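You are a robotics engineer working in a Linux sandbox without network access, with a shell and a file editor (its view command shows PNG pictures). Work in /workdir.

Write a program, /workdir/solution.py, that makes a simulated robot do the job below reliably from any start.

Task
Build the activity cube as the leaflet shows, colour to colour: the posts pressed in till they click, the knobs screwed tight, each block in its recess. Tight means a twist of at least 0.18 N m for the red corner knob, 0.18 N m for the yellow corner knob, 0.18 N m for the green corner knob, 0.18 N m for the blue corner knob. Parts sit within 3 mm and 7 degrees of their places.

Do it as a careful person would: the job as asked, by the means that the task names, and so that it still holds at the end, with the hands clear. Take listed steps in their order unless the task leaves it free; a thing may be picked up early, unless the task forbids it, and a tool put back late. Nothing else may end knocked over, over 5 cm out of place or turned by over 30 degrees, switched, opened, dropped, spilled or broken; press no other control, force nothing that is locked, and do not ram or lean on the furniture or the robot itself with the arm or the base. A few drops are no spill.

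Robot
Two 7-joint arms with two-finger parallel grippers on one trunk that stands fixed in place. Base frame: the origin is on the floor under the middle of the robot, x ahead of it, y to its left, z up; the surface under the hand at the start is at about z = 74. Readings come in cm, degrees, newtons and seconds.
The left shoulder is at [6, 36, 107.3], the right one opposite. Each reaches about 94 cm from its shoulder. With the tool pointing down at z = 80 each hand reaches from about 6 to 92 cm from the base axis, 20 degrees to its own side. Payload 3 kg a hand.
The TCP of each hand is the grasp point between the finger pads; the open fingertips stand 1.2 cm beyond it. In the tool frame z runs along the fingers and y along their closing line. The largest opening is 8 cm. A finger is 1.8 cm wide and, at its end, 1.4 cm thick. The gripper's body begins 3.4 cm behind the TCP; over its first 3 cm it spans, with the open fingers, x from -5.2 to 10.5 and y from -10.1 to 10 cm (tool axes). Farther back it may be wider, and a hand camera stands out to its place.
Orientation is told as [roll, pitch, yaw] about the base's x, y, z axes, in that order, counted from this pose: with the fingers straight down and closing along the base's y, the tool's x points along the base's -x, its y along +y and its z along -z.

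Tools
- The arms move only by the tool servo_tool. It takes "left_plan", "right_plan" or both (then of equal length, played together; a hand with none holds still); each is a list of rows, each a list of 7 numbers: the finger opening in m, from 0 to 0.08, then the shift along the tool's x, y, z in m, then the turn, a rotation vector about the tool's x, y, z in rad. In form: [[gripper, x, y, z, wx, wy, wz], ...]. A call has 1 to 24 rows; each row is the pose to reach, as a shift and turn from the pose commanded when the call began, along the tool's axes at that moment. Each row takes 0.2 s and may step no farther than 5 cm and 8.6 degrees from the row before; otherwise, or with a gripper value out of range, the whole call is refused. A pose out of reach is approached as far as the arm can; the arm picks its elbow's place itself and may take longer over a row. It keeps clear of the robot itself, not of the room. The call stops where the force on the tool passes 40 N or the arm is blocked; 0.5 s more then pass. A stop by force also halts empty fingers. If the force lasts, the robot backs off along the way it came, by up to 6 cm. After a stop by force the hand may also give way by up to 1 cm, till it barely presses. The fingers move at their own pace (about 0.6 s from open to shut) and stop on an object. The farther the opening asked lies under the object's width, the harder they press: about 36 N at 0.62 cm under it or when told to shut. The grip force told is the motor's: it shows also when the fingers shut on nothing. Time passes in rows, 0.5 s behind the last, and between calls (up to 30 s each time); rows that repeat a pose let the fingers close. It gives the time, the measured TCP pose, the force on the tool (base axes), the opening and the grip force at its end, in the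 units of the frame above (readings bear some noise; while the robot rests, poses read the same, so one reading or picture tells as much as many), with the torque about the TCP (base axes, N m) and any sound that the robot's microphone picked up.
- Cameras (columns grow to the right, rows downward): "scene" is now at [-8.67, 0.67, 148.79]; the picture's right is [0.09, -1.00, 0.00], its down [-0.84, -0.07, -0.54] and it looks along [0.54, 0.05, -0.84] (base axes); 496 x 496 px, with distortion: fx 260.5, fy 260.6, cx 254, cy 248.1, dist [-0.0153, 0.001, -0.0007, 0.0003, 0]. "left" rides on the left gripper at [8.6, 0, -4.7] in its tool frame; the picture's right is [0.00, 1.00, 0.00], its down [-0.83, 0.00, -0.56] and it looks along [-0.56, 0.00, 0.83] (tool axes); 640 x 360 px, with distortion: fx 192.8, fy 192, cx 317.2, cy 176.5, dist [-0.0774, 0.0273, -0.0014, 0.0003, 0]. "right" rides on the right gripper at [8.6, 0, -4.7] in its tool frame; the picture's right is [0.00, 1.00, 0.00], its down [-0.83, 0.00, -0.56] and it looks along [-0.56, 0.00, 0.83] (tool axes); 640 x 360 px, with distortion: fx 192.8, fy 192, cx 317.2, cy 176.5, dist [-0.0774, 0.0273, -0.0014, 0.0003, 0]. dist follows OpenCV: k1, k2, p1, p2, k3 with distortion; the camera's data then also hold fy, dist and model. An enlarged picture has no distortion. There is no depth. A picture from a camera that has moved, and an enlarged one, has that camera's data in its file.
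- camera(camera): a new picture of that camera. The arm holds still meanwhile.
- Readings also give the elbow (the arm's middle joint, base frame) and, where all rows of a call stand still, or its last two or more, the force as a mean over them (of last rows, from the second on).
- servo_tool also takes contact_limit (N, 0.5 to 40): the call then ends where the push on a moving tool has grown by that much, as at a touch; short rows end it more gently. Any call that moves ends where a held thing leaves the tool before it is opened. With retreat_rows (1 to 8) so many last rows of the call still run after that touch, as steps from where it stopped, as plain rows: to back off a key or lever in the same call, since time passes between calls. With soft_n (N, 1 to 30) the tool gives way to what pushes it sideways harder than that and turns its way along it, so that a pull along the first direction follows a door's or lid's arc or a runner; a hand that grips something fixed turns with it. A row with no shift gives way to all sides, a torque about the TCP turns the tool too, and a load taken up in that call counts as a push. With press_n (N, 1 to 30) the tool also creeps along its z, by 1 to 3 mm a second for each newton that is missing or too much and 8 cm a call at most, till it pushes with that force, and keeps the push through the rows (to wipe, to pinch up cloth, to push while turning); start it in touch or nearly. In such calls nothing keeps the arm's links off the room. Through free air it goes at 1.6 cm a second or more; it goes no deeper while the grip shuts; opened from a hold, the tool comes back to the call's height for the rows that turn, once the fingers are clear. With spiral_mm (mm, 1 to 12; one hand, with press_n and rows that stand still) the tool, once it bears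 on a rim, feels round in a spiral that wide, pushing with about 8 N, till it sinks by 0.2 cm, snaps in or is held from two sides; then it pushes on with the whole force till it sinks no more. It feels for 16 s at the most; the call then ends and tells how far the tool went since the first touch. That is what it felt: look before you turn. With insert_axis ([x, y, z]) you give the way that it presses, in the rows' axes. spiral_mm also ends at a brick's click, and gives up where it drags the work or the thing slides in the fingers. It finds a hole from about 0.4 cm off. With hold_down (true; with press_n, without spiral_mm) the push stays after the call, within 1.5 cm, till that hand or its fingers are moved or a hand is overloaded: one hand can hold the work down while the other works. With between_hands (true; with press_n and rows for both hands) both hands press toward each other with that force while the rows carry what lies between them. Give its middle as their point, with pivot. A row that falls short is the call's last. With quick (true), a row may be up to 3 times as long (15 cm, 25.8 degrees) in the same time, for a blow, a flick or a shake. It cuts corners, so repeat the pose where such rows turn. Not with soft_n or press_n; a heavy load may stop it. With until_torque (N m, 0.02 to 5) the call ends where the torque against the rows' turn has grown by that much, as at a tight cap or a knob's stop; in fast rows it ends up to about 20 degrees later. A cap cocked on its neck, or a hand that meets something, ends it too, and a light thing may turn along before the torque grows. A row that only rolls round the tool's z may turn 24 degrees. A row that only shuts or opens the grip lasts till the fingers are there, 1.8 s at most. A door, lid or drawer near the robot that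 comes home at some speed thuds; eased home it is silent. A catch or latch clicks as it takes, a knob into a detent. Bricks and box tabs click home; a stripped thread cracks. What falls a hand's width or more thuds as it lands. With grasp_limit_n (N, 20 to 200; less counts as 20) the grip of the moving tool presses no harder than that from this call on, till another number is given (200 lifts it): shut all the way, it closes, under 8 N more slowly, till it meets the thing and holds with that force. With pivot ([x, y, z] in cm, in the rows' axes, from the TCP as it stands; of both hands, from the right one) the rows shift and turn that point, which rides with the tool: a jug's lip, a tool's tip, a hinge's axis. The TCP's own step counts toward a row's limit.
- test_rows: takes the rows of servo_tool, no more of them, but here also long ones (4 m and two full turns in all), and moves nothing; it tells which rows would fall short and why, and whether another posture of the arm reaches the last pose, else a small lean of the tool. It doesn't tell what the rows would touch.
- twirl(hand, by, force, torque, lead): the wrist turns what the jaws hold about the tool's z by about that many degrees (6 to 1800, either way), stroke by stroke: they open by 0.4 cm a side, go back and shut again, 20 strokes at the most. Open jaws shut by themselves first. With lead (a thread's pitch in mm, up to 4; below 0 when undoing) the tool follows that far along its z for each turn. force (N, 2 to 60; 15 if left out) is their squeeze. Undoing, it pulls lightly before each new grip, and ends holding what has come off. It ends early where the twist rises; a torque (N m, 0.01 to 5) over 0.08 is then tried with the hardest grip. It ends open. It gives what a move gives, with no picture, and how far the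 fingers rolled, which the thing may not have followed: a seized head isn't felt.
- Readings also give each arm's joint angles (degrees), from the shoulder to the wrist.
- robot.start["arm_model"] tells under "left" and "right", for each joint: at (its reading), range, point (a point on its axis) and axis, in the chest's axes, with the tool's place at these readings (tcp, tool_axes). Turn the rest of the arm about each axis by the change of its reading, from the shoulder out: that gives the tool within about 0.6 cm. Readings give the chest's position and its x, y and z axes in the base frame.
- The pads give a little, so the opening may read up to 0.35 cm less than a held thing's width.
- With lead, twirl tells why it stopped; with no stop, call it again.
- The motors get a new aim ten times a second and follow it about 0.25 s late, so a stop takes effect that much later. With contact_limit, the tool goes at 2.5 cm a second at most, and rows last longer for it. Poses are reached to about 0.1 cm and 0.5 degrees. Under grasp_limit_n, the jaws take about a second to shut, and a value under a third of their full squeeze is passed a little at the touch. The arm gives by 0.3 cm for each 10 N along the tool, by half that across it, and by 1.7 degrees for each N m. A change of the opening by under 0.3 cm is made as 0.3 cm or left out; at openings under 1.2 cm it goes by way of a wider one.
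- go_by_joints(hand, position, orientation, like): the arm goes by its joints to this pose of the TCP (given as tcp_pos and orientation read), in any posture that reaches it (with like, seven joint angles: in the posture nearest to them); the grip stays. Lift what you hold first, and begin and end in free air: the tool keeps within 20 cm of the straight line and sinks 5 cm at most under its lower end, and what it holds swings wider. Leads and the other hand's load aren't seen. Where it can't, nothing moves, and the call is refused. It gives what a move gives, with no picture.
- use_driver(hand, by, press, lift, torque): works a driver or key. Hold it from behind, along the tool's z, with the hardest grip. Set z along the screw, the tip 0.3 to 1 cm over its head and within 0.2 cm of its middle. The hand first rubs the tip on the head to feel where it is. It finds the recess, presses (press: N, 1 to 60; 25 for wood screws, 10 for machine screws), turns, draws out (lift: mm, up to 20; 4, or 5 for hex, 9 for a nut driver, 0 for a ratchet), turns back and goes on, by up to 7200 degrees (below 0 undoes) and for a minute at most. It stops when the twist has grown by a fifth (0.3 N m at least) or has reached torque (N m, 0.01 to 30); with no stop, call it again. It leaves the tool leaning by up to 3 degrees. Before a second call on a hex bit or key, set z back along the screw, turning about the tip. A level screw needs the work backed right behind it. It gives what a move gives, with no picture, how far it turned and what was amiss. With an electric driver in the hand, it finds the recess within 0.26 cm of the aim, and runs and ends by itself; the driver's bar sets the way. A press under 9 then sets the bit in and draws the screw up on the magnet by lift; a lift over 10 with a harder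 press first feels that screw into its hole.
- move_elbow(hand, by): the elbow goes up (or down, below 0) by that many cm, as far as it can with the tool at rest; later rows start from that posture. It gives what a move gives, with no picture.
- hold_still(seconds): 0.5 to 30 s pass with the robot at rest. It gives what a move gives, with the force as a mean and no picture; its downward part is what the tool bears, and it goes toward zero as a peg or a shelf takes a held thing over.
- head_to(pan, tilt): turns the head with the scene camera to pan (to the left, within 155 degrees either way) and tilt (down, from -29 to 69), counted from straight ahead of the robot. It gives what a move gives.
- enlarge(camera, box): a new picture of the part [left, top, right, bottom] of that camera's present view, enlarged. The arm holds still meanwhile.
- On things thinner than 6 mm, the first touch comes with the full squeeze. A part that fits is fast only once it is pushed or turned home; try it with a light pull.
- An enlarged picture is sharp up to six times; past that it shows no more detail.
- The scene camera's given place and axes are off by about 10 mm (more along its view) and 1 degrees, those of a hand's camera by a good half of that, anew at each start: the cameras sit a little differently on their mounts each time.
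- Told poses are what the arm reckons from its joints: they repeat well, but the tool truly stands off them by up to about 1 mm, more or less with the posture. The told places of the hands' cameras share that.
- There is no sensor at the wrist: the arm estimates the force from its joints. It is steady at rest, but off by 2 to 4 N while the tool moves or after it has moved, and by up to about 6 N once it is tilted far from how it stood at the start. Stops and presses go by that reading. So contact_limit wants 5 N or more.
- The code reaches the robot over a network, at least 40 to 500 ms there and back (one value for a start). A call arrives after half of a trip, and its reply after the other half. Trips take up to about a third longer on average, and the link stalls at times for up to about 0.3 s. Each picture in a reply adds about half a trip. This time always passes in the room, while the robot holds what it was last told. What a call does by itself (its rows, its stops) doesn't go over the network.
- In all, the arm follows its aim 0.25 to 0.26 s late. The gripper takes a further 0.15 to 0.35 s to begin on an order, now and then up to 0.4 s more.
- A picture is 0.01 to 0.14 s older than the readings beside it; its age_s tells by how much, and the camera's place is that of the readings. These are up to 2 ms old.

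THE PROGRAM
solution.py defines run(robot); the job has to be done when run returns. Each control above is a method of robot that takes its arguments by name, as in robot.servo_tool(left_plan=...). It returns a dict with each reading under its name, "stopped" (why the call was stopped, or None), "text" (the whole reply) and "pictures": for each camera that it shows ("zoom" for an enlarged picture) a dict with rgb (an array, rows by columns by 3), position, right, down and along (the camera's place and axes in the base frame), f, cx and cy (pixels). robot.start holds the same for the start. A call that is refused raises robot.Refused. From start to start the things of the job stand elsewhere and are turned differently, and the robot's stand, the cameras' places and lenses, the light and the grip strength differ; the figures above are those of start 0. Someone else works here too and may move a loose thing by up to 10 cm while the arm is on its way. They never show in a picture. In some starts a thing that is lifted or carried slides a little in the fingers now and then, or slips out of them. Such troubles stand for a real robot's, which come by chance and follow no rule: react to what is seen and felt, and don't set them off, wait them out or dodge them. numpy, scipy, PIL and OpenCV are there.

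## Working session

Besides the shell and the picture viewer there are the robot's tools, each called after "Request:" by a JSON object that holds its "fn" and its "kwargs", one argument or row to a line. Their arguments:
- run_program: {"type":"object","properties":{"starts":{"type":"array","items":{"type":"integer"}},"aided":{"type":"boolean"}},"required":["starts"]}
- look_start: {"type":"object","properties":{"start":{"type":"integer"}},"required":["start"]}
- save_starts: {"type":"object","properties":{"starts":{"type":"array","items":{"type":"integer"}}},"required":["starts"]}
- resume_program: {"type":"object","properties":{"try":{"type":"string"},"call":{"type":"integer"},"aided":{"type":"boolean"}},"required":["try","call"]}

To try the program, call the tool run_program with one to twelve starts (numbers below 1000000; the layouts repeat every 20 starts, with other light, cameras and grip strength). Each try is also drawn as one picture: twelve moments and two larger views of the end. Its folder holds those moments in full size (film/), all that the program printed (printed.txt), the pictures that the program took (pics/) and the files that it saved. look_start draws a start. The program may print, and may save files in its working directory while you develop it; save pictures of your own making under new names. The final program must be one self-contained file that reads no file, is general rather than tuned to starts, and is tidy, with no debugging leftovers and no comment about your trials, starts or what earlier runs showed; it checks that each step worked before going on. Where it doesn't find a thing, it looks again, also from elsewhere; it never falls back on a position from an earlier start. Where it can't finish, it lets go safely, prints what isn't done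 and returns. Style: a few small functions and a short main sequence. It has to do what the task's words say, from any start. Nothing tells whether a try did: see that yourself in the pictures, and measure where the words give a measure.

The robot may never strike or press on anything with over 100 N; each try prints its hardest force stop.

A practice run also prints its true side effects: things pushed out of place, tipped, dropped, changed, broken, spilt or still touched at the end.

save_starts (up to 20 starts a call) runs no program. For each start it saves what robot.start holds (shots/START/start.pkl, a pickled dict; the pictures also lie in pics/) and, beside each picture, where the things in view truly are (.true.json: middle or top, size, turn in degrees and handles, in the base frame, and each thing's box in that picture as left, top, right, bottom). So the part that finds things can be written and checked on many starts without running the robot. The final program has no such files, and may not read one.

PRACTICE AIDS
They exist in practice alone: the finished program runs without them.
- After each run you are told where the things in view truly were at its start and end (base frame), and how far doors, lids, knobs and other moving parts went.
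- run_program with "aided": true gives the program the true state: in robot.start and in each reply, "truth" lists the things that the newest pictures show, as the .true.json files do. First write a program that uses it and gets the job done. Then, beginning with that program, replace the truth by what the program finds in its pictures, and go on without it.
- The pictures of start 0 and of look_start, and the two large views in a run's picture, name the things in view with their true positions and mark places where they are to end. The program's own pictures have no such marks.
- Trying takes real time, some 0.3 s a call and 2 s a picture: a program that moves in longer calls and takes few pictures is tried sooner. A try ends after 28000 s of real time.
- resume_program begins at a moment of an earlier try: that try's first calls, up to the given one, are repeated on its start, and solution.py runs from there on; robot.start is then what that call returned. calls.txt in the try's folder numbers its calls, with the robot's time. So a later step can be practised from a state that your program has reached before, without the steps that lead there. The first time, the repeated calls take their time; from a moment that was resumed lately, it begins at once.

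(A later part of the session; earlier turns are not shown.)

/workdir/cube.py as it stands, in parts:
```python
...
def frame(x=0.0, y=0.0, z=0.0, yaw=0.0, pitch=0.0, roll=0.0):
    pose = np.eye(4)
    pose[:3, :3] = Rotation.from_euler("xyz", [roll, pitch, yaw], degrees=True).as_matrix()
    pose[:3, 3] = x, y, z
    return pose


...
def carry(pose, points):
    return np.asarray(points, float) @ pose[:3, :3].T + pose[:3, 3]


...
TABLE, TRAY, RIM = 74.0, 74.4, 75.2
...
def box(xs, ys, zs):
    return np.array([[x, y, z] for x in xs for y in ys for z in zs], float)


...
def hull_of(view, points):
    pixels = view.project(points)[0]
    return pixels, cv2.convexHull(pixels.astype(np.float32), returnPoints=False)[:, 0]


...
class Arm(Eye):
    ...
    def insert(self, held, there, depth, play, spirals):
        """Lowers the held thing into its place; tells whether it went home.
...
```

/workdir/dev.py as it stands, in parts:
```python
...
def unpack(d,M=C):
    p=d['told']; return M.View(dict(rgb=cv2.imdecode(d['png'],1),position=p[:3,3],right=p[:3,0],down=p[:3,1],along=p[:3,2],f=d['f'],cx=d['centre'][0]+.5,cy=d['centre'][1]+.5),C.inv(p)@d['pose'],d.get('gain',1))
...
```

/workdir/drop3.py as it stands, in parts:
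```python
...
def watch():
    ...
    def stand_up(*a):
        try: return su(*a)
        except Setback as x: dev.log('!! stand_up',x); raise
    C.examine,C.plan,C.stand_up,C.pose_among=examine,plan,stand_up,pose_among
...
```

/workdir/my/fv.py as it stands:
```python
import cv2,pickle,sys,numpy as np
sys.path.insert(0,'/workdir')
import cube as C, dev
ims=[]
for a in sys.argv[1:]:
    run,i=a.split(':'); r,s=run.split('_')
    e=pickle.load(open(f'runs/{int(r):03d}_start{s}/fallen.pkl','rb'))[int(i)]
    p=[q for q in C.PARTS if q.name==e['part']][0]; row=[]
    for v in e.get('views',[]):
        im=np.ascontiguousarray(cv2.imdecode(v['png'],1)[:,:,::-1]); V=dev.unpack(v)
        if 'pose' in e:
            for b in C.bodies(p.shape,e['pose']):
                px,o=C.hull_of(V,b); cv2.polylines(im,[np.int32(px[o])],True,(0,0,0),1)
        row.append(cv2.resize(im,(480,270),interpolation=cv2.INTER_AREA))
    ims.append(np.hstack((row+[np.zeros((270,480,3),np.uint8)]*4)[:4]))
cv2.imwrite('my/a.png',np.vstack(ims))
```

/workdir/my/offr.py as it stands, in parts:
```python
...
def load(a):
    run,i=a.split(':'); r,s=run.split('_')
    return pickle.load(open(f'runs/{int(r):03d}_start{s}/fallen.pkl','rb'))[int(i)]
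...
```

View /workdir/runs/036_start7/film.png

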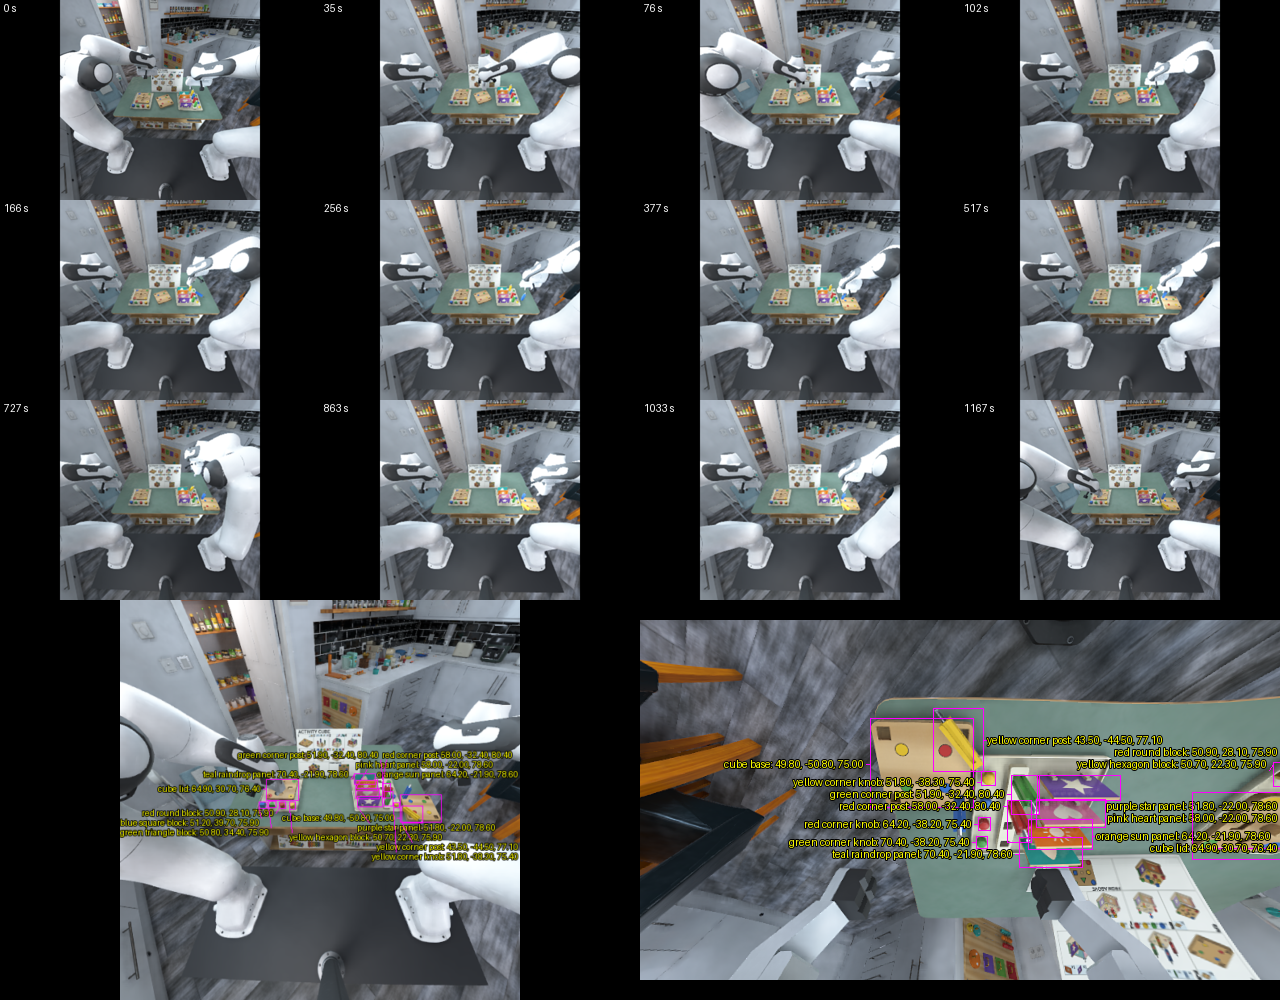

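```bash
cd /workdir && grep -h "spiral_mm': 4" runs/036_start7/log.txt runs/036_start9/log.txt | cut -c100-400; cat > lg3.sh <<'EOF'
#!/bin/bash
# lg3.sh run_start entry [n]: the log from that examination on
awk -v p="entry $2\$" '$0~p{f=1} f{print}' runs/$1/log.txt | grep -v 'likeliest\|go_by' | sed 's/stopped in row//; s/ servo//; s/ (right hand)//; s/contact_limit/cl/' | cut -c1-${4:-230} | head -${3:-20}
EOF
chmod +x lg3.sh; ./lg3.sh 036_start6 0 20; echo; ./lg3.sh 036_start6 5 20; echo; ./lg3.sh 036_start2 0 19
```

```text
 -0.3] w 2.18 stopped in row 5 (right hand): it sank and bears again, or is held from two sides ['the right tool went since the first touch: [-0.28, -0.24, -1.29]', 'heard: snap']
, 4.7] w 2.18  ['the right tool went since the first touch: [-0.06, -0.04, -0.04]']
 1.2] w 2.16 stopped in row 5 (right hand): it sank and bears again, or is held from two sides ['the right tool went since the first touch: [-0.07, 0.0, -0.08]', 'heard: snap']
 4.5] w 2.16  ['the right tool went since the first touch: [-0.07, 0.25, -0.01]']
 339 =  examined [ 58.31 -24.47  77.98] tilt 35.0 share 0.64 entry 0
 361   r  [55.21, -21.75, 103.04] [-0.3, 0.1, -85.1] F [-0.3, -1.5, 0.2] w 7.96  
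 365   r  [47.99, -27.92, 102.98] [-0.1, -0.3, 50.0] F [0.5, 0.7, 0.6] w 7.96  
 365 =  plan askew 43.0 hand [ 59.97 -19.48  80.83] z [ 0.12 -0.31 -0.94] x [ 0.51 -0.79  0.33] op 3.9 room 0.8 hold [0.   5.   7.52] [-0.   -0.5  -0.87] | put [ 55.62 -42.55  81.52] z [-0.   -0.5  -0.87] x [-0.   -0.87  0.5 ] tip
 374   r  [59.32, -17.92, 102.93] [4.2, 19.4, 123.3] F [-1.4, -1.7, -2.4] w 3.94  
 376   r  [59.43, -17.89, 85.53] [3.8, 19.0, 122.9] F [1.0, 1.4, 1.0] w 3.94  
 380 . r {'cl': 10} [59.97, -19.43, 80.83] [3.7, 19.0, 122.9] F [1.2, -1.0, 0.5] w 3.94  
 382   r  [60.07, -19.28, 81.33] [3.9, 19.2, 122.0] F [1.0, 1.0, 10.9] w 2.11  
 385   r  [59.88, -19.68, 90.31] [3.8, 18.9, 123.9] F [-0.4, -1.8, 0.1] w 0.59  
 387   r  [59.88, -19.69, 90.3] [3.8, 18.9, 123.9] F [-0.6, -1.8, -0.1] w 0.59  
 389   r  [59.85, -19.76, 103.04] [3.8, 18.9, 123.9] F [1.1, -1.6, -1.0] w 0.59  
 392   r  [47.98, -28.02, 102.92] [0.1, -0.2, 50.2] F [-0.5, 0.3, -0.6] w 0.59  
 394   r  [55.66, -42.55, 103.07] [0.0, 29.9, 89.9] F [1.3, 0.1, -2.1] w 0.59  
 397   r  [55.58, -42.62, 83.99] [0.0, 29.8, 89.8] F [0.2, -2.7, -0.3] w 0.59  
 399 . r {'cl': 7} [55.56, -42.61, 82.91] [0.0, 29.9, 89.8] F [0.6, -0.8, 0.7] w 0.59  7: TOUCH 
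 400   r  [55.56, -42.61, 82.9] [0.0, 29.9, 89.8] F [0.5, -1.1, 0.2] w 1.29  
 402   r  [55.56, -42.61, 82.9] [0.0, 29.9, 89.8] F [0.6, -0.9, 0.3] w 2.18  
 404   r  [55.51, -42.51, 103.04] [-0.2, 30.1, 89.9] F [0.2, -1.3, -0.5] w 2.18  
 407   r  [48.02, -28.01, 102.98] [0.2, 0.0, 49.9] F [-0.8, -2.1, -0.5] w 2.18  
 409   r  [48.71, -47.5, 92.03] [0.0, 0.3, 89.9] F [1.5, 0.1, -1.2] w 2.18  

 740 =  examined [ 68.27 -21.34  78.51] tilt 35.0 share 0.71 entry 5
 764   r  [68.62, -18.7, 103.1] [-0.1, 0.0, -84.9] F [-1.0, 2.2, 0.2] w 7.96  
 769   r  [47.96, -27.85, 102.89] [0.0, 0.1, 49.8] F [-2.1, -0.6, 1.2] w 7.96  
 769 =  plan askew 10.0 hand [ 65.45 -17.49  81.21] z [ 0.44 -0.31 -0.84] x [-0.02 -0.94  0.33] op 2.3 room 2 hold [0.  4.7 7. ] [-0.   -0.5  -0.87] | put [ 55.62 -42.85  81.  ] z [-0.   -0.5  -0.87] x [-0.   -0.87  0.5 ] tip 1.0 
 778   r  [63.22, -16.11, 103.08] [-26.6, 19.4, 88.8] F [0.5, -0.8, 0.3] w 2.3  
 781   r  [63.28, -15.87, 85.45] [-27.1, 19.6, 88.9] F [1.6, -2.3, 0.2] w 2.3  
 784 . r {'cl': 10} [65.45, -17.45, 81.17] [-26.6, 19.7, 89.0] F [-0.4, 0.2, -0.3] w 2.3  
 786   r  [65.6, -17.34, 81.58] [-27.4, 19.9, 89.3] F [4.4, 1.2, 7.3] w 0.55  
 789   r  [65.45, -17.68, 90.82] [-26.1, 19.6, 88.5] F [-0.9, -0.5, -0.9] w 0.59  
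 791   r  [65.44, -17.69, 90.81] [-26.1, 19.6, 88.5] F [-1.1, -0.5, -0.6] w 0.59  
 793   r  [65.46, -17.7, 103.03] [-26.0, 19.6, 88.5] F [1.3, 0.0, -1.3] w 0.59  
 796   r  [47.97, -28.02, 102.92] [0.2, -0.4, 50.2] F [1.1, 0.1, 2.2] w 0.59  
 798   r  [55.61, -42.94, 103.06] [0.2, 30.2, 89.9] F [-0.1, 1.1, -1.2] w 0.59  
 800   r  [55.62, -42.78, 83.48] [0.0, 30.1, 89.8] F [-1.4, -3.0, -0.8] w 0.59  
 802 . r {'cl': 7} [55.67, -42.75, 82.25] [0.1, 30.2, 89.8] F [-0.1, -1.6, 0.1] w 0.59  7: TOUCH 
 804   r  [55.66, -42.75, 82.25] [0.1, 30.2, 89.8] F [-0.2, -1.8, 0.2] w 1.29  
 806   r  [55.66, -42.75, 82.25] [0.1, 30.2, 89.8] F [-0.3, -1.5, 0.3] w 2.18  
 808   r  [55.5, -42.91, 103.03] [-0.1, 30.0, 89.9] F [0.3, -0.1, -0.7] w 2.18  
 810   r  [48.09, -28.01, 102.91] [0.2, 0.3, 49.9] F [0.5, -1.1, 0.6] w 2.18  
 812   r  [48.67, -47.58, 92.01] [-0.3, -0.1, 90.1] F [-1.5, -0.4, 2.0] w 2.18  

 286 =  examined [ 54.17 -15.23  79.64] tilt 48.0 share 0.76 entry 0
 309   r  [50.64, -11.93, 103.06] [0.0, 0.2, -85.1] F [0.7, 2.2, -0.6] w 8.01  
 313   r  [48.02, -27.94, 102.93] [-0.1, 0.0, 49.9] F [-0.8, 3.4, -1.0] w 8.01  
 313 =  plan askew 52.0 hand [ 56.07 -19.94  81.71] z [ 0.02  0.01 -1.  ] x [-0.35 -0.93 -0.02] op 4.8 room 2 hold [-0.  -4.7  7. ] [ 0.    0.17 -0.98] | put [ 51.59 -44.86  81.  ] z [ 0.    0.17 -0.98] x [-0.   -0.98 -0.17] tip 1
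 321   r  [55.89, -20.06, 103.01] [-0.5, -1.0, 69.4] F [0.1, 2.1, -1.1] w 4.81  
 323   r  [56.05, -19.98, 86.68] [-1.1, -1.1, 68.9] F [0.2, 1.4, 0.4] w 4.81  
 327 . r {'cl': 10} [56.09, -19.96, 81.81] [-0.9, -0.6, 69.3] F [-0.3, 1.2, 1.2] w 4.81  
 333   r  [56.22, -19.93, 82.46] [0.3, -0.9, 70.4] F [-0.3, -2.2, 13.7] w 2.89  
 336   r  [55.79, -19.86, 91.01] [-1.8, -0.6, 68.0] F [-0.2, 2.0, -1.2] w 0.55  
 337   r  [55.79, -19.86, 91.0] [-1.8, -0.6, 68.0] F [-0.1, 2.1, -1.2] w 0.55  
 339   r  [55.79, -19.91, 103.03] [-1.8, -0.6, 68.0] F [0.6, 1.8, -2.7] w 0.55  
 341   r  [48.02, -27.98, 102.9] [0.1, 0.1, 50.2] F [0.1, 2.1, -1.2] w 0.55  
 343   r  [51.59, -44.86, 103.05] [-0.3, -10.2, 89.6] F [0.4, 3.4, 0.2] w 0.55  
 345   r  [51.53, -44.86, 83.47] [0.0, -9.6, 90.3] F [-0.2, 2.0, -0.8] w 0.55  
 347 . r {'cl': 7} [51.63, -44.96, 81.47] [0.1, -10.5, 90.3] F [0.0, 1.6, 0.7] w 0.55  11: TOUCH 
 349   r  [51.6, -44.85, 81.46] [0.1, -9.9, 90.3] F [0.2, 1.2, 0.8] w 1.35  
 350   r  [51.61, -44.85, 81.46] [0.1, -9.9, 90.3] F [0.2, 1.3, 0.6] w 2.24  
 352   r  [51.52, -44.92, 103.01] [0.2, -9.9, 90.2] F [0.3, 1.7, -1.2] w 2.24  
 354   r  [47.98, -27.92, 103.03] [0.0, 0.0, 50.1] F [-0.1, 1.1, -2.4] w 2.24  
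```

```bash
cd /workdir && python my/fv.py 36_6:0 36_6:1 36_2:0 36_1:1
```

```text
(no output)
```

View /workdir/my/a.png

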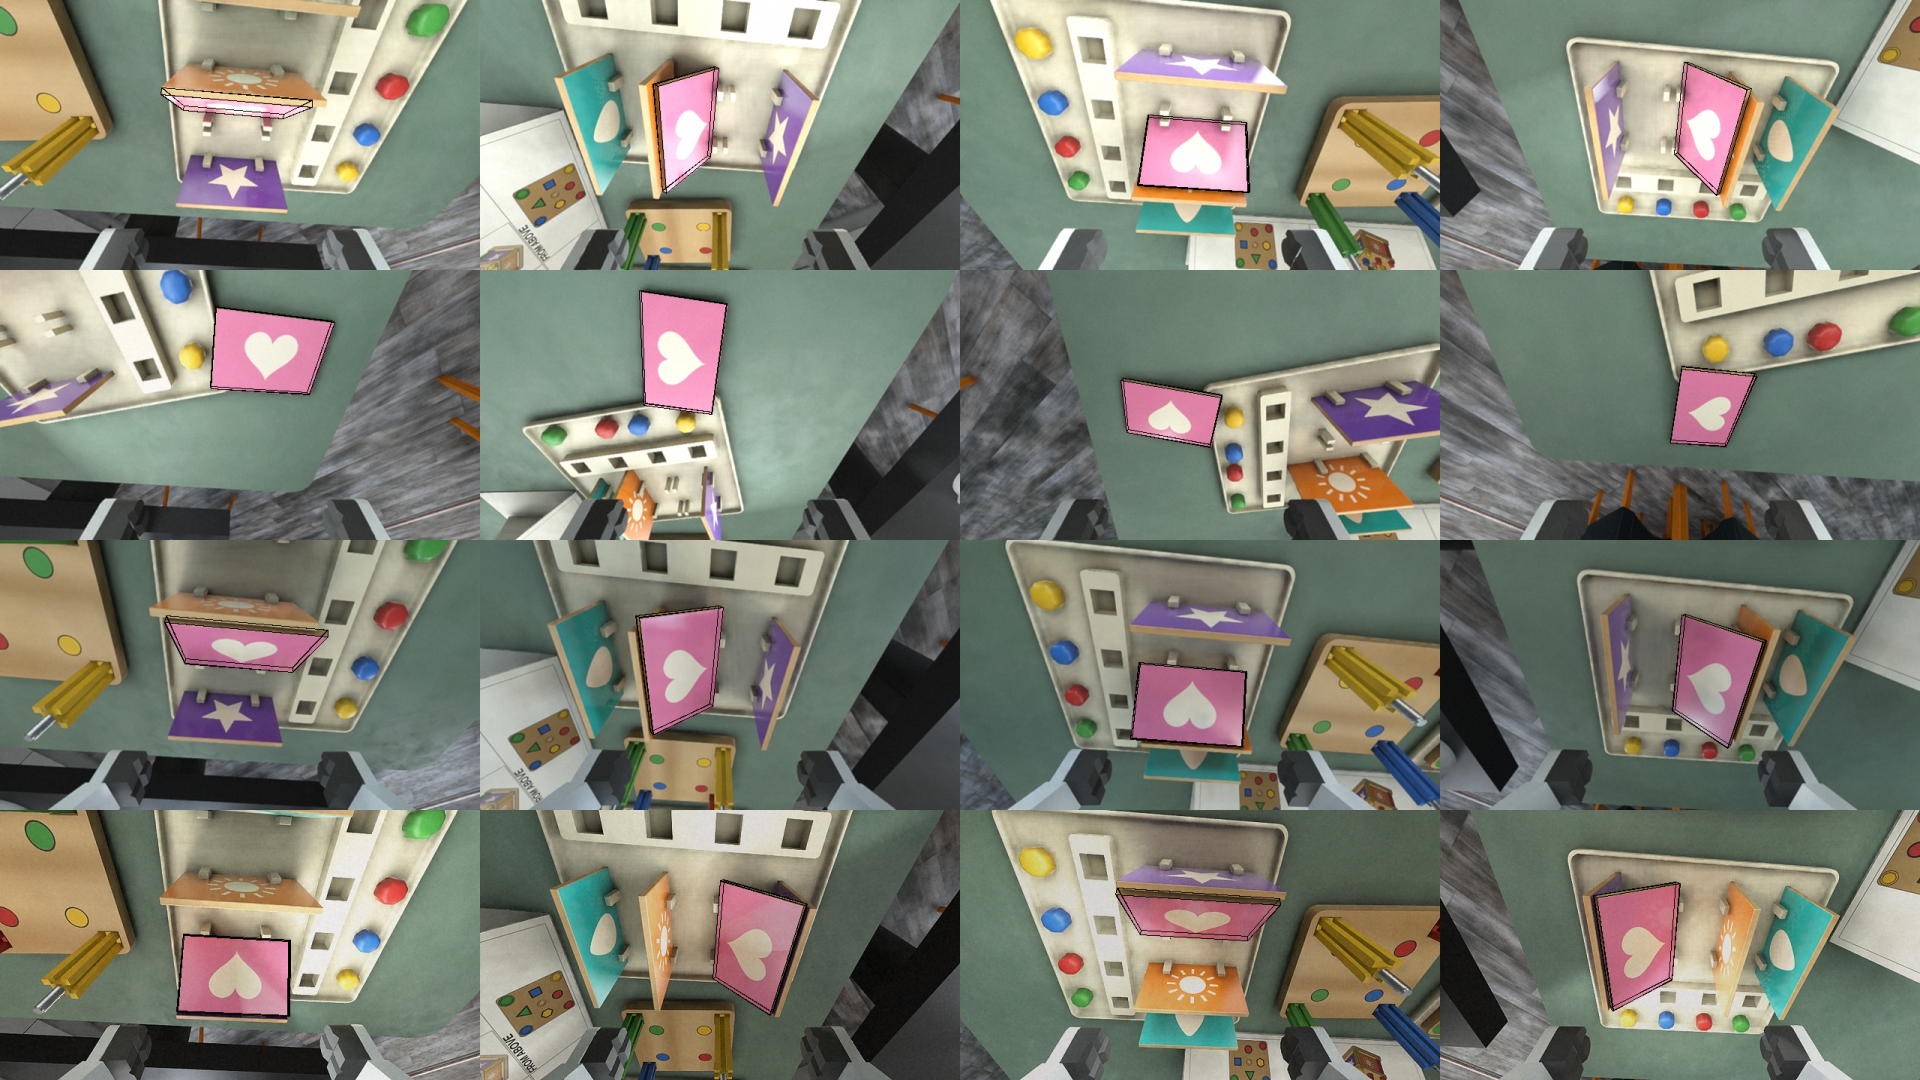

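```bash
cd /workdir && for r in 020 021 022 023 024 025 028 032 033 035 036; do for d in runs/${r}_start*; do [ -f $d/printed.txt ] && grep -a -i "slip" $d/printed.txt | cut -c1-70 | sed "s|^|${d#runs/} |"; done; done | sed 's/Setback: it slipped out of the fingers/slip/' | awk '{printf "%s | ", $0} END{print ""}'; ls runs | cut -c1-3 | uniq -c | awk '{printf "%s:%s ",$2,$1}'
```

```text
020_start6 476 orange panel setback: it slipped out of the fingers | 025_start30 102 blue post slip | 025_start34 152 green post slip | 028_start42 361 purple panel slip | 028_start46 266 red post slip | 028_start47 395 purple panel slip | 028_start47 421 purple panel slip | 032_start51 1774 red block slip | 033_start51 slip | 033_start55 slip | 033_start63 slip | 033_start68 slip | 035_start17 yellow post it slipped out of the fingers | 036_start0    (slip) | 036_start1 278 red post slip | 036_start1    (slip) | 036_start10 962 purple panel slip | 036_start6 151 green post slip | 036_start6 163 green post slip | 
002:1 003:1 004:1 005:1 006:2 007:1 008:1 009:1 010:1 011:1 012:1 013:1 014:1 015:1 016:1 017:1 018:2 019:2 020:8 021:1 022:1 023:3 024:4 025:10 026:1 027:1 028:12 029:12 030:1 031:1 032:10 033:12 034:8 035:6 036:9 
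```

```bash
cd /workdir && grep -h "left the tool" runs/0{25,28,32,35,36}_start*/log.txt | cut -c1-130 | head -40; cat my/offr.py
```

```text
 152 ! r servo  [48.54, -28.33, 87.63] [-0.3, 0.2, 0.2] F [0.1, -1.7, -1.5] w 0.64 stopped in row 7 (right hand): the held thing l
 361 ! r servo  [45.09, -14.23, 97.52] [-0.1, -0.2, 90.2] F [-1.2, -0.5, -0.7] w 0.0 stopped in row 11 (right hand): the held thin
 266 ! r servo  [54.89, -35.21, 92.5] [0.2, -0.2, 0.0] F [3.0, 0.8, -1.7] w 0.0 stopped in row 7 (right hand): the held thing left
 395 ! r servo  [51.99, -21.26, 91.94] [0.0, -0.3, 90.0] F [0.9, 0.5, 0.6] w 0.0 stopped in row 8 (right hand): the held thing lef
 421 ! r servo  [51.94, -21.38, 95.16] [-0.1, -0.2, 90.1] F [0.3, 0.1, 1.0] w 0.0 stopped in row 10 (right hand): the held thing l
1774 ! l servo  [54.7, 28.07, 92.59] [0.2, 0.1, -86.7] F [-0.2, -3.2, 0.2] w 1.89 stopped in row 11 (left hand): the held thing le
 460 ! r servo  [51.89, -16.98, 87.67] [-0.1, -0.1, 87.6] F [-1.4, 0.9, -1.3] w 0.0 stopped in row 5 (right hand): the held thing 
1351 ! r servo  [42.37, -19.75, 90.14] [0.2, 0.0, 98.4] F [0.8, 0.0, 2.2] w 0.0 stopped in row 6 (right hand): the held thing left
 962 ! r servo  [55.0, -34.32, 103.03] [5.3, 3.0, 100.8] F [0.3, 0.2, 1.5] w 0.0 stopped in row 10 (right hand): the held thing le
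 163 ! r servo  [48.63, -35.42, 90.09] [0.0, -0.2, 0.2] F [0.4, 1.2, -0.5] w 0.0 stopped in row 5 (right hand): the held thing lef
import sys,pickle,glob,time; sys.path.insert(0,'/workdir')
import numpy as np, cube as C, dev
from cube import *
np.set_printoptions(precision=1)
class FakeArm:
    def reaches(s,w): return True
def load(a):
    run,i=a.split(':'); r,s=run.split('_')
    return pickle.load(open(f'runs/{int(r):03d}_start{s}/fallen.pkl','rb'))[int(i)]
for a in sys.argv[1:]:
    e=load(a); p=[q for q in PARTS if q.name==e['part']][0]; pose=e['pose']; t0=time.time(); cl=Clutter(e['shape'],e['home'])
    try:
        hand,op,held,rest=plan(FakeArm(),p,pose,(*e['home']+(-4,-48),TABLE),cl,[]); put=rest@inv(held)
        print(a,e['part'],'tilt',int(np.degrees(np.arccos(pose[2,2]))),'askew',np.degrees(np.arccos(min(1,abs((pose@inv(held))[:3,1]@hand[:3,1])))).round(),'hand',hand[:3,3],'z',hand[:3,2],'x',hand[:3,0],'op',round(op,1),'room',round(cl.room(hand,op),1),'| hold',inv(held)[:3,3],inv(held)[:3,2],round(time.time()-t0),'s')
    except Setback as x: print(a,e['part'],int(np.degrees(np.arccos(pose[2,2]))),x,round(time.time()-t0))
```

```bash
cd /workdir && for s in 1 2 6 10 0; do echo "== $s"; grep -a -E "=  examined|=  plan|contact_limit': 10|!! stand_up" runs/036_start$s/log.txt | awk '/=  examined/{g=1} /=  plan/{print; n=1; next} /=  examined/{print;next} n&&/contact_limit/{print;n=0} /stand_up/{print}' | sed 's/stopped in row//; s/ servo//; s/ (right hand)//; s/{.contact_limit.: 10}//; s/| put.*call/call/; s/share//; s/  */ /g; s/= examined/E/; s/= plan askew/   P/; s/ F \[.*\] w [0-9.]*//; s/!! stand_up/   X/' | cut -c1-170; done | grep -v 'not to be seen' | head -120
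```

```text
== 1
 301 E [ 55.55 -31.51 77.14] tilt 90.0 0.97 entry 0
 327    P 30.0 hand [ 58.19 -31.83 77.68] z [ 0.01 0.49 -0.87] x [ 1. -0.01 0.01] op 4.2 room 0.4 hold [-0.6 -0. 8.7] [ 1. 0. -0.] call 191
 341 . r [58.18, -31.91, 77.8] [-29.5, 0.4, 179.4] 
 473 E [ 47.56 -20.5 79.66] tilt 48.0 0.74 entry 1
 501    P 50.0 hand [ 45.84 -25.23 81.73] z [-0.03 -0. -1. ] x [ 0.02 -1. 0. ] op 4.2 room 2.0 hold [-0. -4.7 7. ] [-0. -0. -1.] call 265
 515 . r [45.93, -25.19, 83.96] [2.2, 0.0, 90.8] 9: TOUCH 
 516    X the fingers bumped into something
 536 E [ 47.56 -20.49 79.67] tilt 48.0 0.76 entry 2
 564    P 50.0 hand [ 45.83 -23.82 81.76] z [-0.04 -0. -1. ] x [-0.02 1. -0. ] op 4.2 room 2.0 hold [-0. -3.3 7. ] [ 0. 0. -1.] call 283
 580 . r [45.93, -23.8, 83.95] [-2.1, -0.1, -88.9] 10: TOUCH 
 581    X the fingers bumped into something
 607 E [ 47.57 -20.5 79.68] tilt 48.0 0.7 entry 3
 634    P 50.0 hand [ 46.7 -25.44 81.2 ] z [-0.02 0.58 -0.81] x [-0.94 0.27 0.22] op 4.2 room 1.4 hold [-0. -5.22 5.9 ] [ 0. 0.87 -0.5 ] call 302
 650 . r [46.65, -25.39, 81.13] [33.9, 12.7, -16.1] 
 657    X the fingers did not close on it
 680 E [ 46.57 -17.5 77.28] tilt 90.0 0.9 entry 4
 711    X the hand finds no way to it
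 735 E [ 46.57 -17.5 77.32] tilt 90.0 0.9 entry 5
 760    X the hand finds no way to it
 881 E [ 66.11 -17.68 75.51] tilt 106.0 0.69 entry 6
 908    P 62.0 hand [ 64.29 -22.85 76.82] z [ 0.17 0.28 -0.95] x [ 0.86 -0.51 0. ] op 5.2 room 0.3 hold [0. 5.09 0.94] [-0. -0.64 0.77] call 388
 923 . r [63.94, -23.29, 78.49] [-18.8, 0.0, 148.9] 10: TOUCH 
 925    X the fingers bumped into something
 991 E [ 66.12 -17.66 75.5 ] tilt 106.0 0.7 entry 7
1021    P 62.0 hand [ 64.29 -22.83 76.81] z [ 0.17 0.28 -0.95] x [ 0.86 -0.52 0. ] op 5.2 room 0.3 hold [0. 5.09 0.94] [-0. -0.64 0.77] call 415
1037 . r [64.05, -23.18, 78.41] [-18.9, 0.2, 148.9] 11: TOUCH 
1038    X the fingers bumped into something
1101 E [ 66.21 -17.44 75.42] tilt 106.0 0.68 entry 8
1125    X the hand finds no way to it
1193 E [ 66.19 -17.44 75.44] tilt 106.0 0.76 entry 9
1217    X the hand finds no way to it
1282 E [ 66.22 -17.44 75.39] tilt 106.0 0.7 entry 10
1305    X the hand finds no way to it
1480 E [ 59.12 -16.87 76.94] tilt 56.0 0.65 entry 11
1504    P 50.0 hand [ 62.05 -21.29 78.68] z [ 0.01 0.5 -0.87] x [0.54 0.73 0.42] op 4.7 room 2 hold [0. 4.7 7. ] [-0. -0.77 -0.64] call 584
1521 . r [62.07, -21.32, 78.67] [-16.6, 25.2, -126.6] 
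== 2
 286 E [ 54.17 -15.23 79.64] tilt 48.0 0.76 entry 0
 313    P 52.0 hand [ 56.07 -19.94 81.71] z [ 0.02 0.01 -1. ] x [-0.35 -0.93 -0.02] op 4.8 room 2 hold [-0. -4.7 7. ] [ 0. 0.17 -0.98] call 213
 327 . r [56.09, -19.96, 81.81] [-0.9, -0.6, 69.3] 
 540 E [ 66.89 -13.5 75.96] tilt 114.0 0.74 entry 5
 567    P 40.0 hand [ 64.35 -16.8 77.21] z [ 0.44 0.01 -0.9 ] x [-0.01 -1. -0.02] op 3.7 room 0.5 hold [0. 3.3 1.4] [0. 0. 1.] call 319
 579 . r [63.42, -16.82, 79.18] [-26.2, -1.1, 89.4] 10: TOUCH 
 580    X the fingers bumped into something
 597 E [ 66.93 -13.57 76.04] tilt 113.0 0.77 entry 6
 623    P 40.0 hand [ 64.41 -18.3 77.2 ] z [ 0.45 0.03 -0.89] x [-0. -1. -0.03] op 3.7 room 0.4 hold [0. 4.7 1.4] [0. 0. 1.] call 339
 635 . r [63.53, -18.44, 79.14] [-26.6, -1.7, 89.8] 10: TOUCH 
 636    X the fingers bumped into something
 653 E [ 66.97 -13.55 76.07] tilt 114.0 0.7 entry 7
 682    P 40.0 hand [ 64.44 -12.01 77.42] z [ 0.44 0.03 -0.9 ] x [-0.01 1. 0.03] op 3.7 room 0.7 hold [-0. -1.6 1.4] [-0. -0. 1.] call 357
 697 . r [63.8, -12.06, 78.93] [26.4, 1.7, -89.7] 11: TOUCH 
 698    X the fingers bumped into something
 720 E [ 66.99 -13.6 76.18] tilt 113.0 0.76 entry 8
 750    P 58.0 hand [ 65.05 -18.45 77.46] z [ 0.2 0.45 -0.87] x [0.07 0.88 0.47] op 5.5 room 2 hold [0. 4.7 1.4] [-0. -0.34 0.94] call 377
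 764 . r [64.84, -19.03, 78.6] [9.3, 28.1, -94.1] 12: TOUCH 
 765    X the fingers bumped into something
 787 E [ 66.95 -13.61 76.25] tilt 113.0 0.79 entry 9
 817    P 40.0 hand [ 64.44 -15.3 77.46] z [ 0.45 0.04 -0.89] x [ 0.01 -1. -0.04] op 3.7 room 0.6 hold [-0. -1.6 1.4] [-0. -0. 1.] call 396
 830 ! r [63.98, -15.25, 78.65] [-26.2, -1.7, 91.2] 12: the force on the tool passed its limit at 68 N (the readings are from after the stop) 
 831    X the fingers bumped into something
 887 E [ 48.39 -13.05 77.67] tilt 85.0 0.69 entry 10
 916    P 60.0 hand [51.12 -9.95 78.38] z [-0.42 -0.06 -0.91] x [ 0.11 -0.99 0.01] op 5.1 room 2.0 hold [-0. -3.3 7. ] [ 0. 0.17 -0.98] call 445
 930 . r [52.06, -9.82, 80.38] [24.5, 0.5, 96.8] 10: TOUCH 
 931    X the fingers bumped into something
 948 E [ 48.42 -13.05 77.67] tilt 85.0 0.68 entry 11
 979    P 60.0 hand [ 50.96 -13.24 78.36] z [-0.42 -0.06 -0.91] x [-0.11 0.99 -0.01] op 5.1 room 1.9 hold [-0. -0. 7.] [ 0. 0.17 -0.98] call 463
 994 . r [51.96, -13.07, 80.38] [-24.8, -0.4, -83.4] 10: TOUCH 
 995    X the fingers bumped into something
1017 E [ 48.32 -13.05 77.69] tilt 85.0 0.68 entry 12
1044    P 60.0 hand [ 50.86 -13.25 78.38] z [-0.42 -0.06 -0.91] x [ 0.11 -0.99 0.01] op 5.1 room 1.9 hold [-0. -0. 7.] [ 0. 0.17 -0.98] call 482
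1057 . r [51.91, -13.09, 80.41] [24.9, 0.4, 96.3] 10: TOUCH 
1058    X the fingers bumped into something
1074 E [ 48.21 -13.08 77.68] tilt 85.0 0.7 entry 13
1101    P 60.0 hand [ 50.83 -11.69 78.38] z [-0.42 -0.06 -0.91] x [-0.11 0.99 -0.01] op 5.1 room 2.0 hold [-0. -1.6 7. ] [ 0. 0.17 -0.98] call 500
1116 . r [51.72, -11.5, 80.36] [-24.6, -0.2, -83.5] 10: TOUCH 
1117    X the fingers bumped into something
1139 E [ 48.19 -13.07 77.68] tilt 85.0 0.7 entry 14
1162    P 60.0 hand [ 50.81 -11.67 78.39] z [-0.42 -0.06 -0.91] x [ 0.11 -0.99 0.01] op 5.1 room 2.0 hold [-0. -1.6 7. ] [ 0. 0.17 -0.98] call 519
1175 . r [51.77, -11.49, 80.38] [24.7, 0.4, 96.4] 10: TOUCH 
1176    X the fingers bumped into something
1238 E [ 50.4 -37.16 78.94] tilt 8.0 0.82 entry 15
1259    P 0.0 hand [ 50.68 -32.92 82.38] z [ 0.01 0.14 -0.99] x [-0.06 -0.99 -0.14] op 1.8 room 2 hold [0. 4.7 7. ] [-0. -0. -1.] call 574
1276 . r [50.75, -32.92, 82.38] [-0.3, -8.1, 86.3] 
== 6
 339 E [ 58.31 -24.47 77.98] tilt 35.0 0.64 entry 0
 365    P 43.0 hand [ 59.97 -19.48 80.83] z [ 0.12 -0.31 -0.94] x [ 0.51 -0.79 0.33] op 3.9 room 0.8 hold [0. 5. 7.52] [-0. -0.5 -0.87] call 228
 380 . r [59.97, -19.43, 80.83] [3.7, 19.0, 122.9] 
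 434 E [ 59.75 -50.8 75.16] tilt 92.0 0.87 entry 1
 456    P 70.0 hand [ 57.33 -46.27 76.5 ] z [ 0.22 -0.12 -0.97] x [0.67 0.74 0.06] op 6.0 room 1.9 hold [-0. -5.09 0.94] [0. 0.64 0.77] call 263
 474 . r [57.09, -46.14, 77.61] [13.7, 3.8, -132.3] 12: TOUCH 
 475    X the fingers bumped into something
 493 E [ 59.74 -50.83 75.12] tilt 92.0 0.89 entry 2
 515    P 70.0 hand [ 57.27 -46.36 76.45] z [ 0.13 -0.19 -0.97] x [-0.88 -0.47 -0.02] op 5.9 room 2 hold [-0. -5.22 1.1 ] [0. 0.87 0.5 ] call 282
 528 . r [57.14, -46.18, 77.57] [-12.9, -1.3, 27.8] 12: TOUCH 
 529    X the fingers bumped into something
 549 E [ 59.75 -50.83 75.11] tilt 92.0 0.89 entry 3
 573    P 72.0 hand [ 57.72 -46.46 76.53] z [ 0.07 -0.25 -0.97] x [-0.67 -0.73 0.14] op 6.8 room 1.0 hold [-0. -5.16 1.01] [0. 0.77 0.64] call 300
 586 . r [57.7, -46.23, 77.65] [-12.2, 8.3, 47.4] 13: TOUCH 
 587    X the fingers bumped into something
 606 E [ 59.78 -50.84 75.12] tilt 92.0 0.89 entry 4
 631    P 70.0 hand [ 57.31 -46.36 76.47] z [ 0.13 -0.19 -0.97] x [0.89 0.46 0.02] op 5.9 room 2 hold [-0. -5.22 1.1 ] [0. 0.87 0.5 ] call 318
 648 . r [57.37, -46.34, 76.56] [13.0, 1.2, -152.2] 
 740 E [ 68.27 -21.34 78.51] tilt 35.0 0.71 entry 5
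 769    P 10.0 hand [ 65.45 -17.49 81.21] z [ 0.44 -0.31 -0.84] x [-0.02 -0.94 0.33] op 2.3 room 2 hold [0. 4.7 7. ] [-0. -0.5 -0.87] call 375
 784 . r [65.45, -17.45, 81.17] [-26.6, 19.7, 89.0] 
 831 E [ 59.27 -49.36 75.85] tilt 89.0 0.82 entry 6
 856    P 72.0 hand [ 61.05 -48.26 76.93] z [-0.27 -0.05 -0.96] x [ 0.1 -0.99 0.03] op 7.0 room 2 hold [-0. -1.6 7. ] [ 0. 0.34 -0.94] call 406
 870 . r [61.29, -48.25, 77.61] [15.1, 1.5, 95.5] 14: TOUCH 
 872    X the fingers bumped into something
 889 E [ 59.29 -49.44 75.83] tilt 89.0 0.81 entry 7
 919    P 72.0 hand [ 61.32 -46.29 77.26] z [-0.33 0.06 -0.94] x [-0.24 -0.97 0.02] op 7.1 room 1.6 hold [-0. -3.3 7. ] [ 0. 0. -1.] call 424
 933 . r [61.56, -46.4, 77.8] [18.5, 1.6, 76.3] 14: TOUCH 
 936    X the fingers bumped into something
 954 E [ 59.21 -49.58 75.87] tilt 89.0 0.8 entry 8
 983    P 72.0 hand [ 61. -48.46 76.93] z [-0.27 -0.06 -0.96] x [-0.1 0.99 -0.03] op 7.0 room 1.4 hold [-0. -1.6 7. ] [ 0. 0.34 -0.94] call 442
1000 . r [61.04, -48.46, 77.1] [-15.6, -2.0, -84.3] 
1006    X the fingers did not close on it
1029 E [ 56.52 -51.4 75.3 ] tilt 88.0 0.79 entry 9
1053    P 72.0 hand [ 58.3 -46.9 76.64] z [-0.06 -0.26 -0.96] x [ 0.72 -0.68 0.14] op 6.8 room 0.4 hold [-0. -5.16 7.39] [ 0. 0.77 -0.64] call 463
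```

```bash
cd /workdir && cat > my/peg.py <<'EOF'
import sys,pickle; sys.path.insert(0,'/workdir')
import numpy as np,cv2,cube as C,dev
from cube import *
e=pickle.load(open('runs/036_start1/fallen.pkl','rb'))[1]
src=frame(50.6,-20.9,TRAY)
B=[box((6.2*k-1.15,6.2*k+1.15),(s*2.6,s*3.5),(0,2.6)) for k in(-1,0,1,2) for s in(-1,1)]+[box((-8.5,14.7),(-8.5,-12.5),(0,1.6)),box((-9.6,15.8),(7.6,-19),(0.8,))]
ims=[]
for v in e['views'][1:3]:
    im=np.ascontiguousarray(cv2.imdecode(v['png'],1)[:,:,::-1]); V=dev.unpack(v); im=cv2.resize(im,None,fx=1,fy=1)
    for b in B:
        top=carry(src,b[b[:,2]==b[:,2].max()]); px,o=hull_of(V,top); cv2.polylines(im,[np.int32(px[o])],True,(0,0,255),1)
    ims.append(im[:,im.shape[1]//6:-im.shape[1]//6])
print(ims[0].shape); cv2.imwrite('my/a.png',np.hstack(ims))
EOF
python my/peg.py
```

```text
(358, 427, 3)
```

View /workdir/my/a.png

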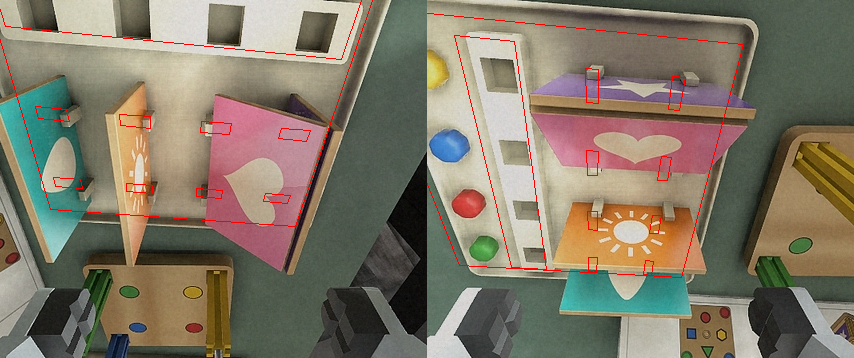

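```bash
cd /workdir && python - <<'EOF'
import pickle,numpy as np,cv2
rows=[]
for s in range(20):
    st=pickle.load(open(f'shots/{s}/start.pkl','rb')); im=st['pictures']['scene']['rgb'][:,:,::-1]
    rows.append(cv2.resize(np.ascontiguousarray(im[110:310,90:440]),(315,180),interpolation=cv2.INTER_AREA))
cv2.imwrite('my/a.png',np.vstack([np.hstack(rows[i:i+5]) for i in range(0,20,5)]))
EOF
```

```text
(no output)
```

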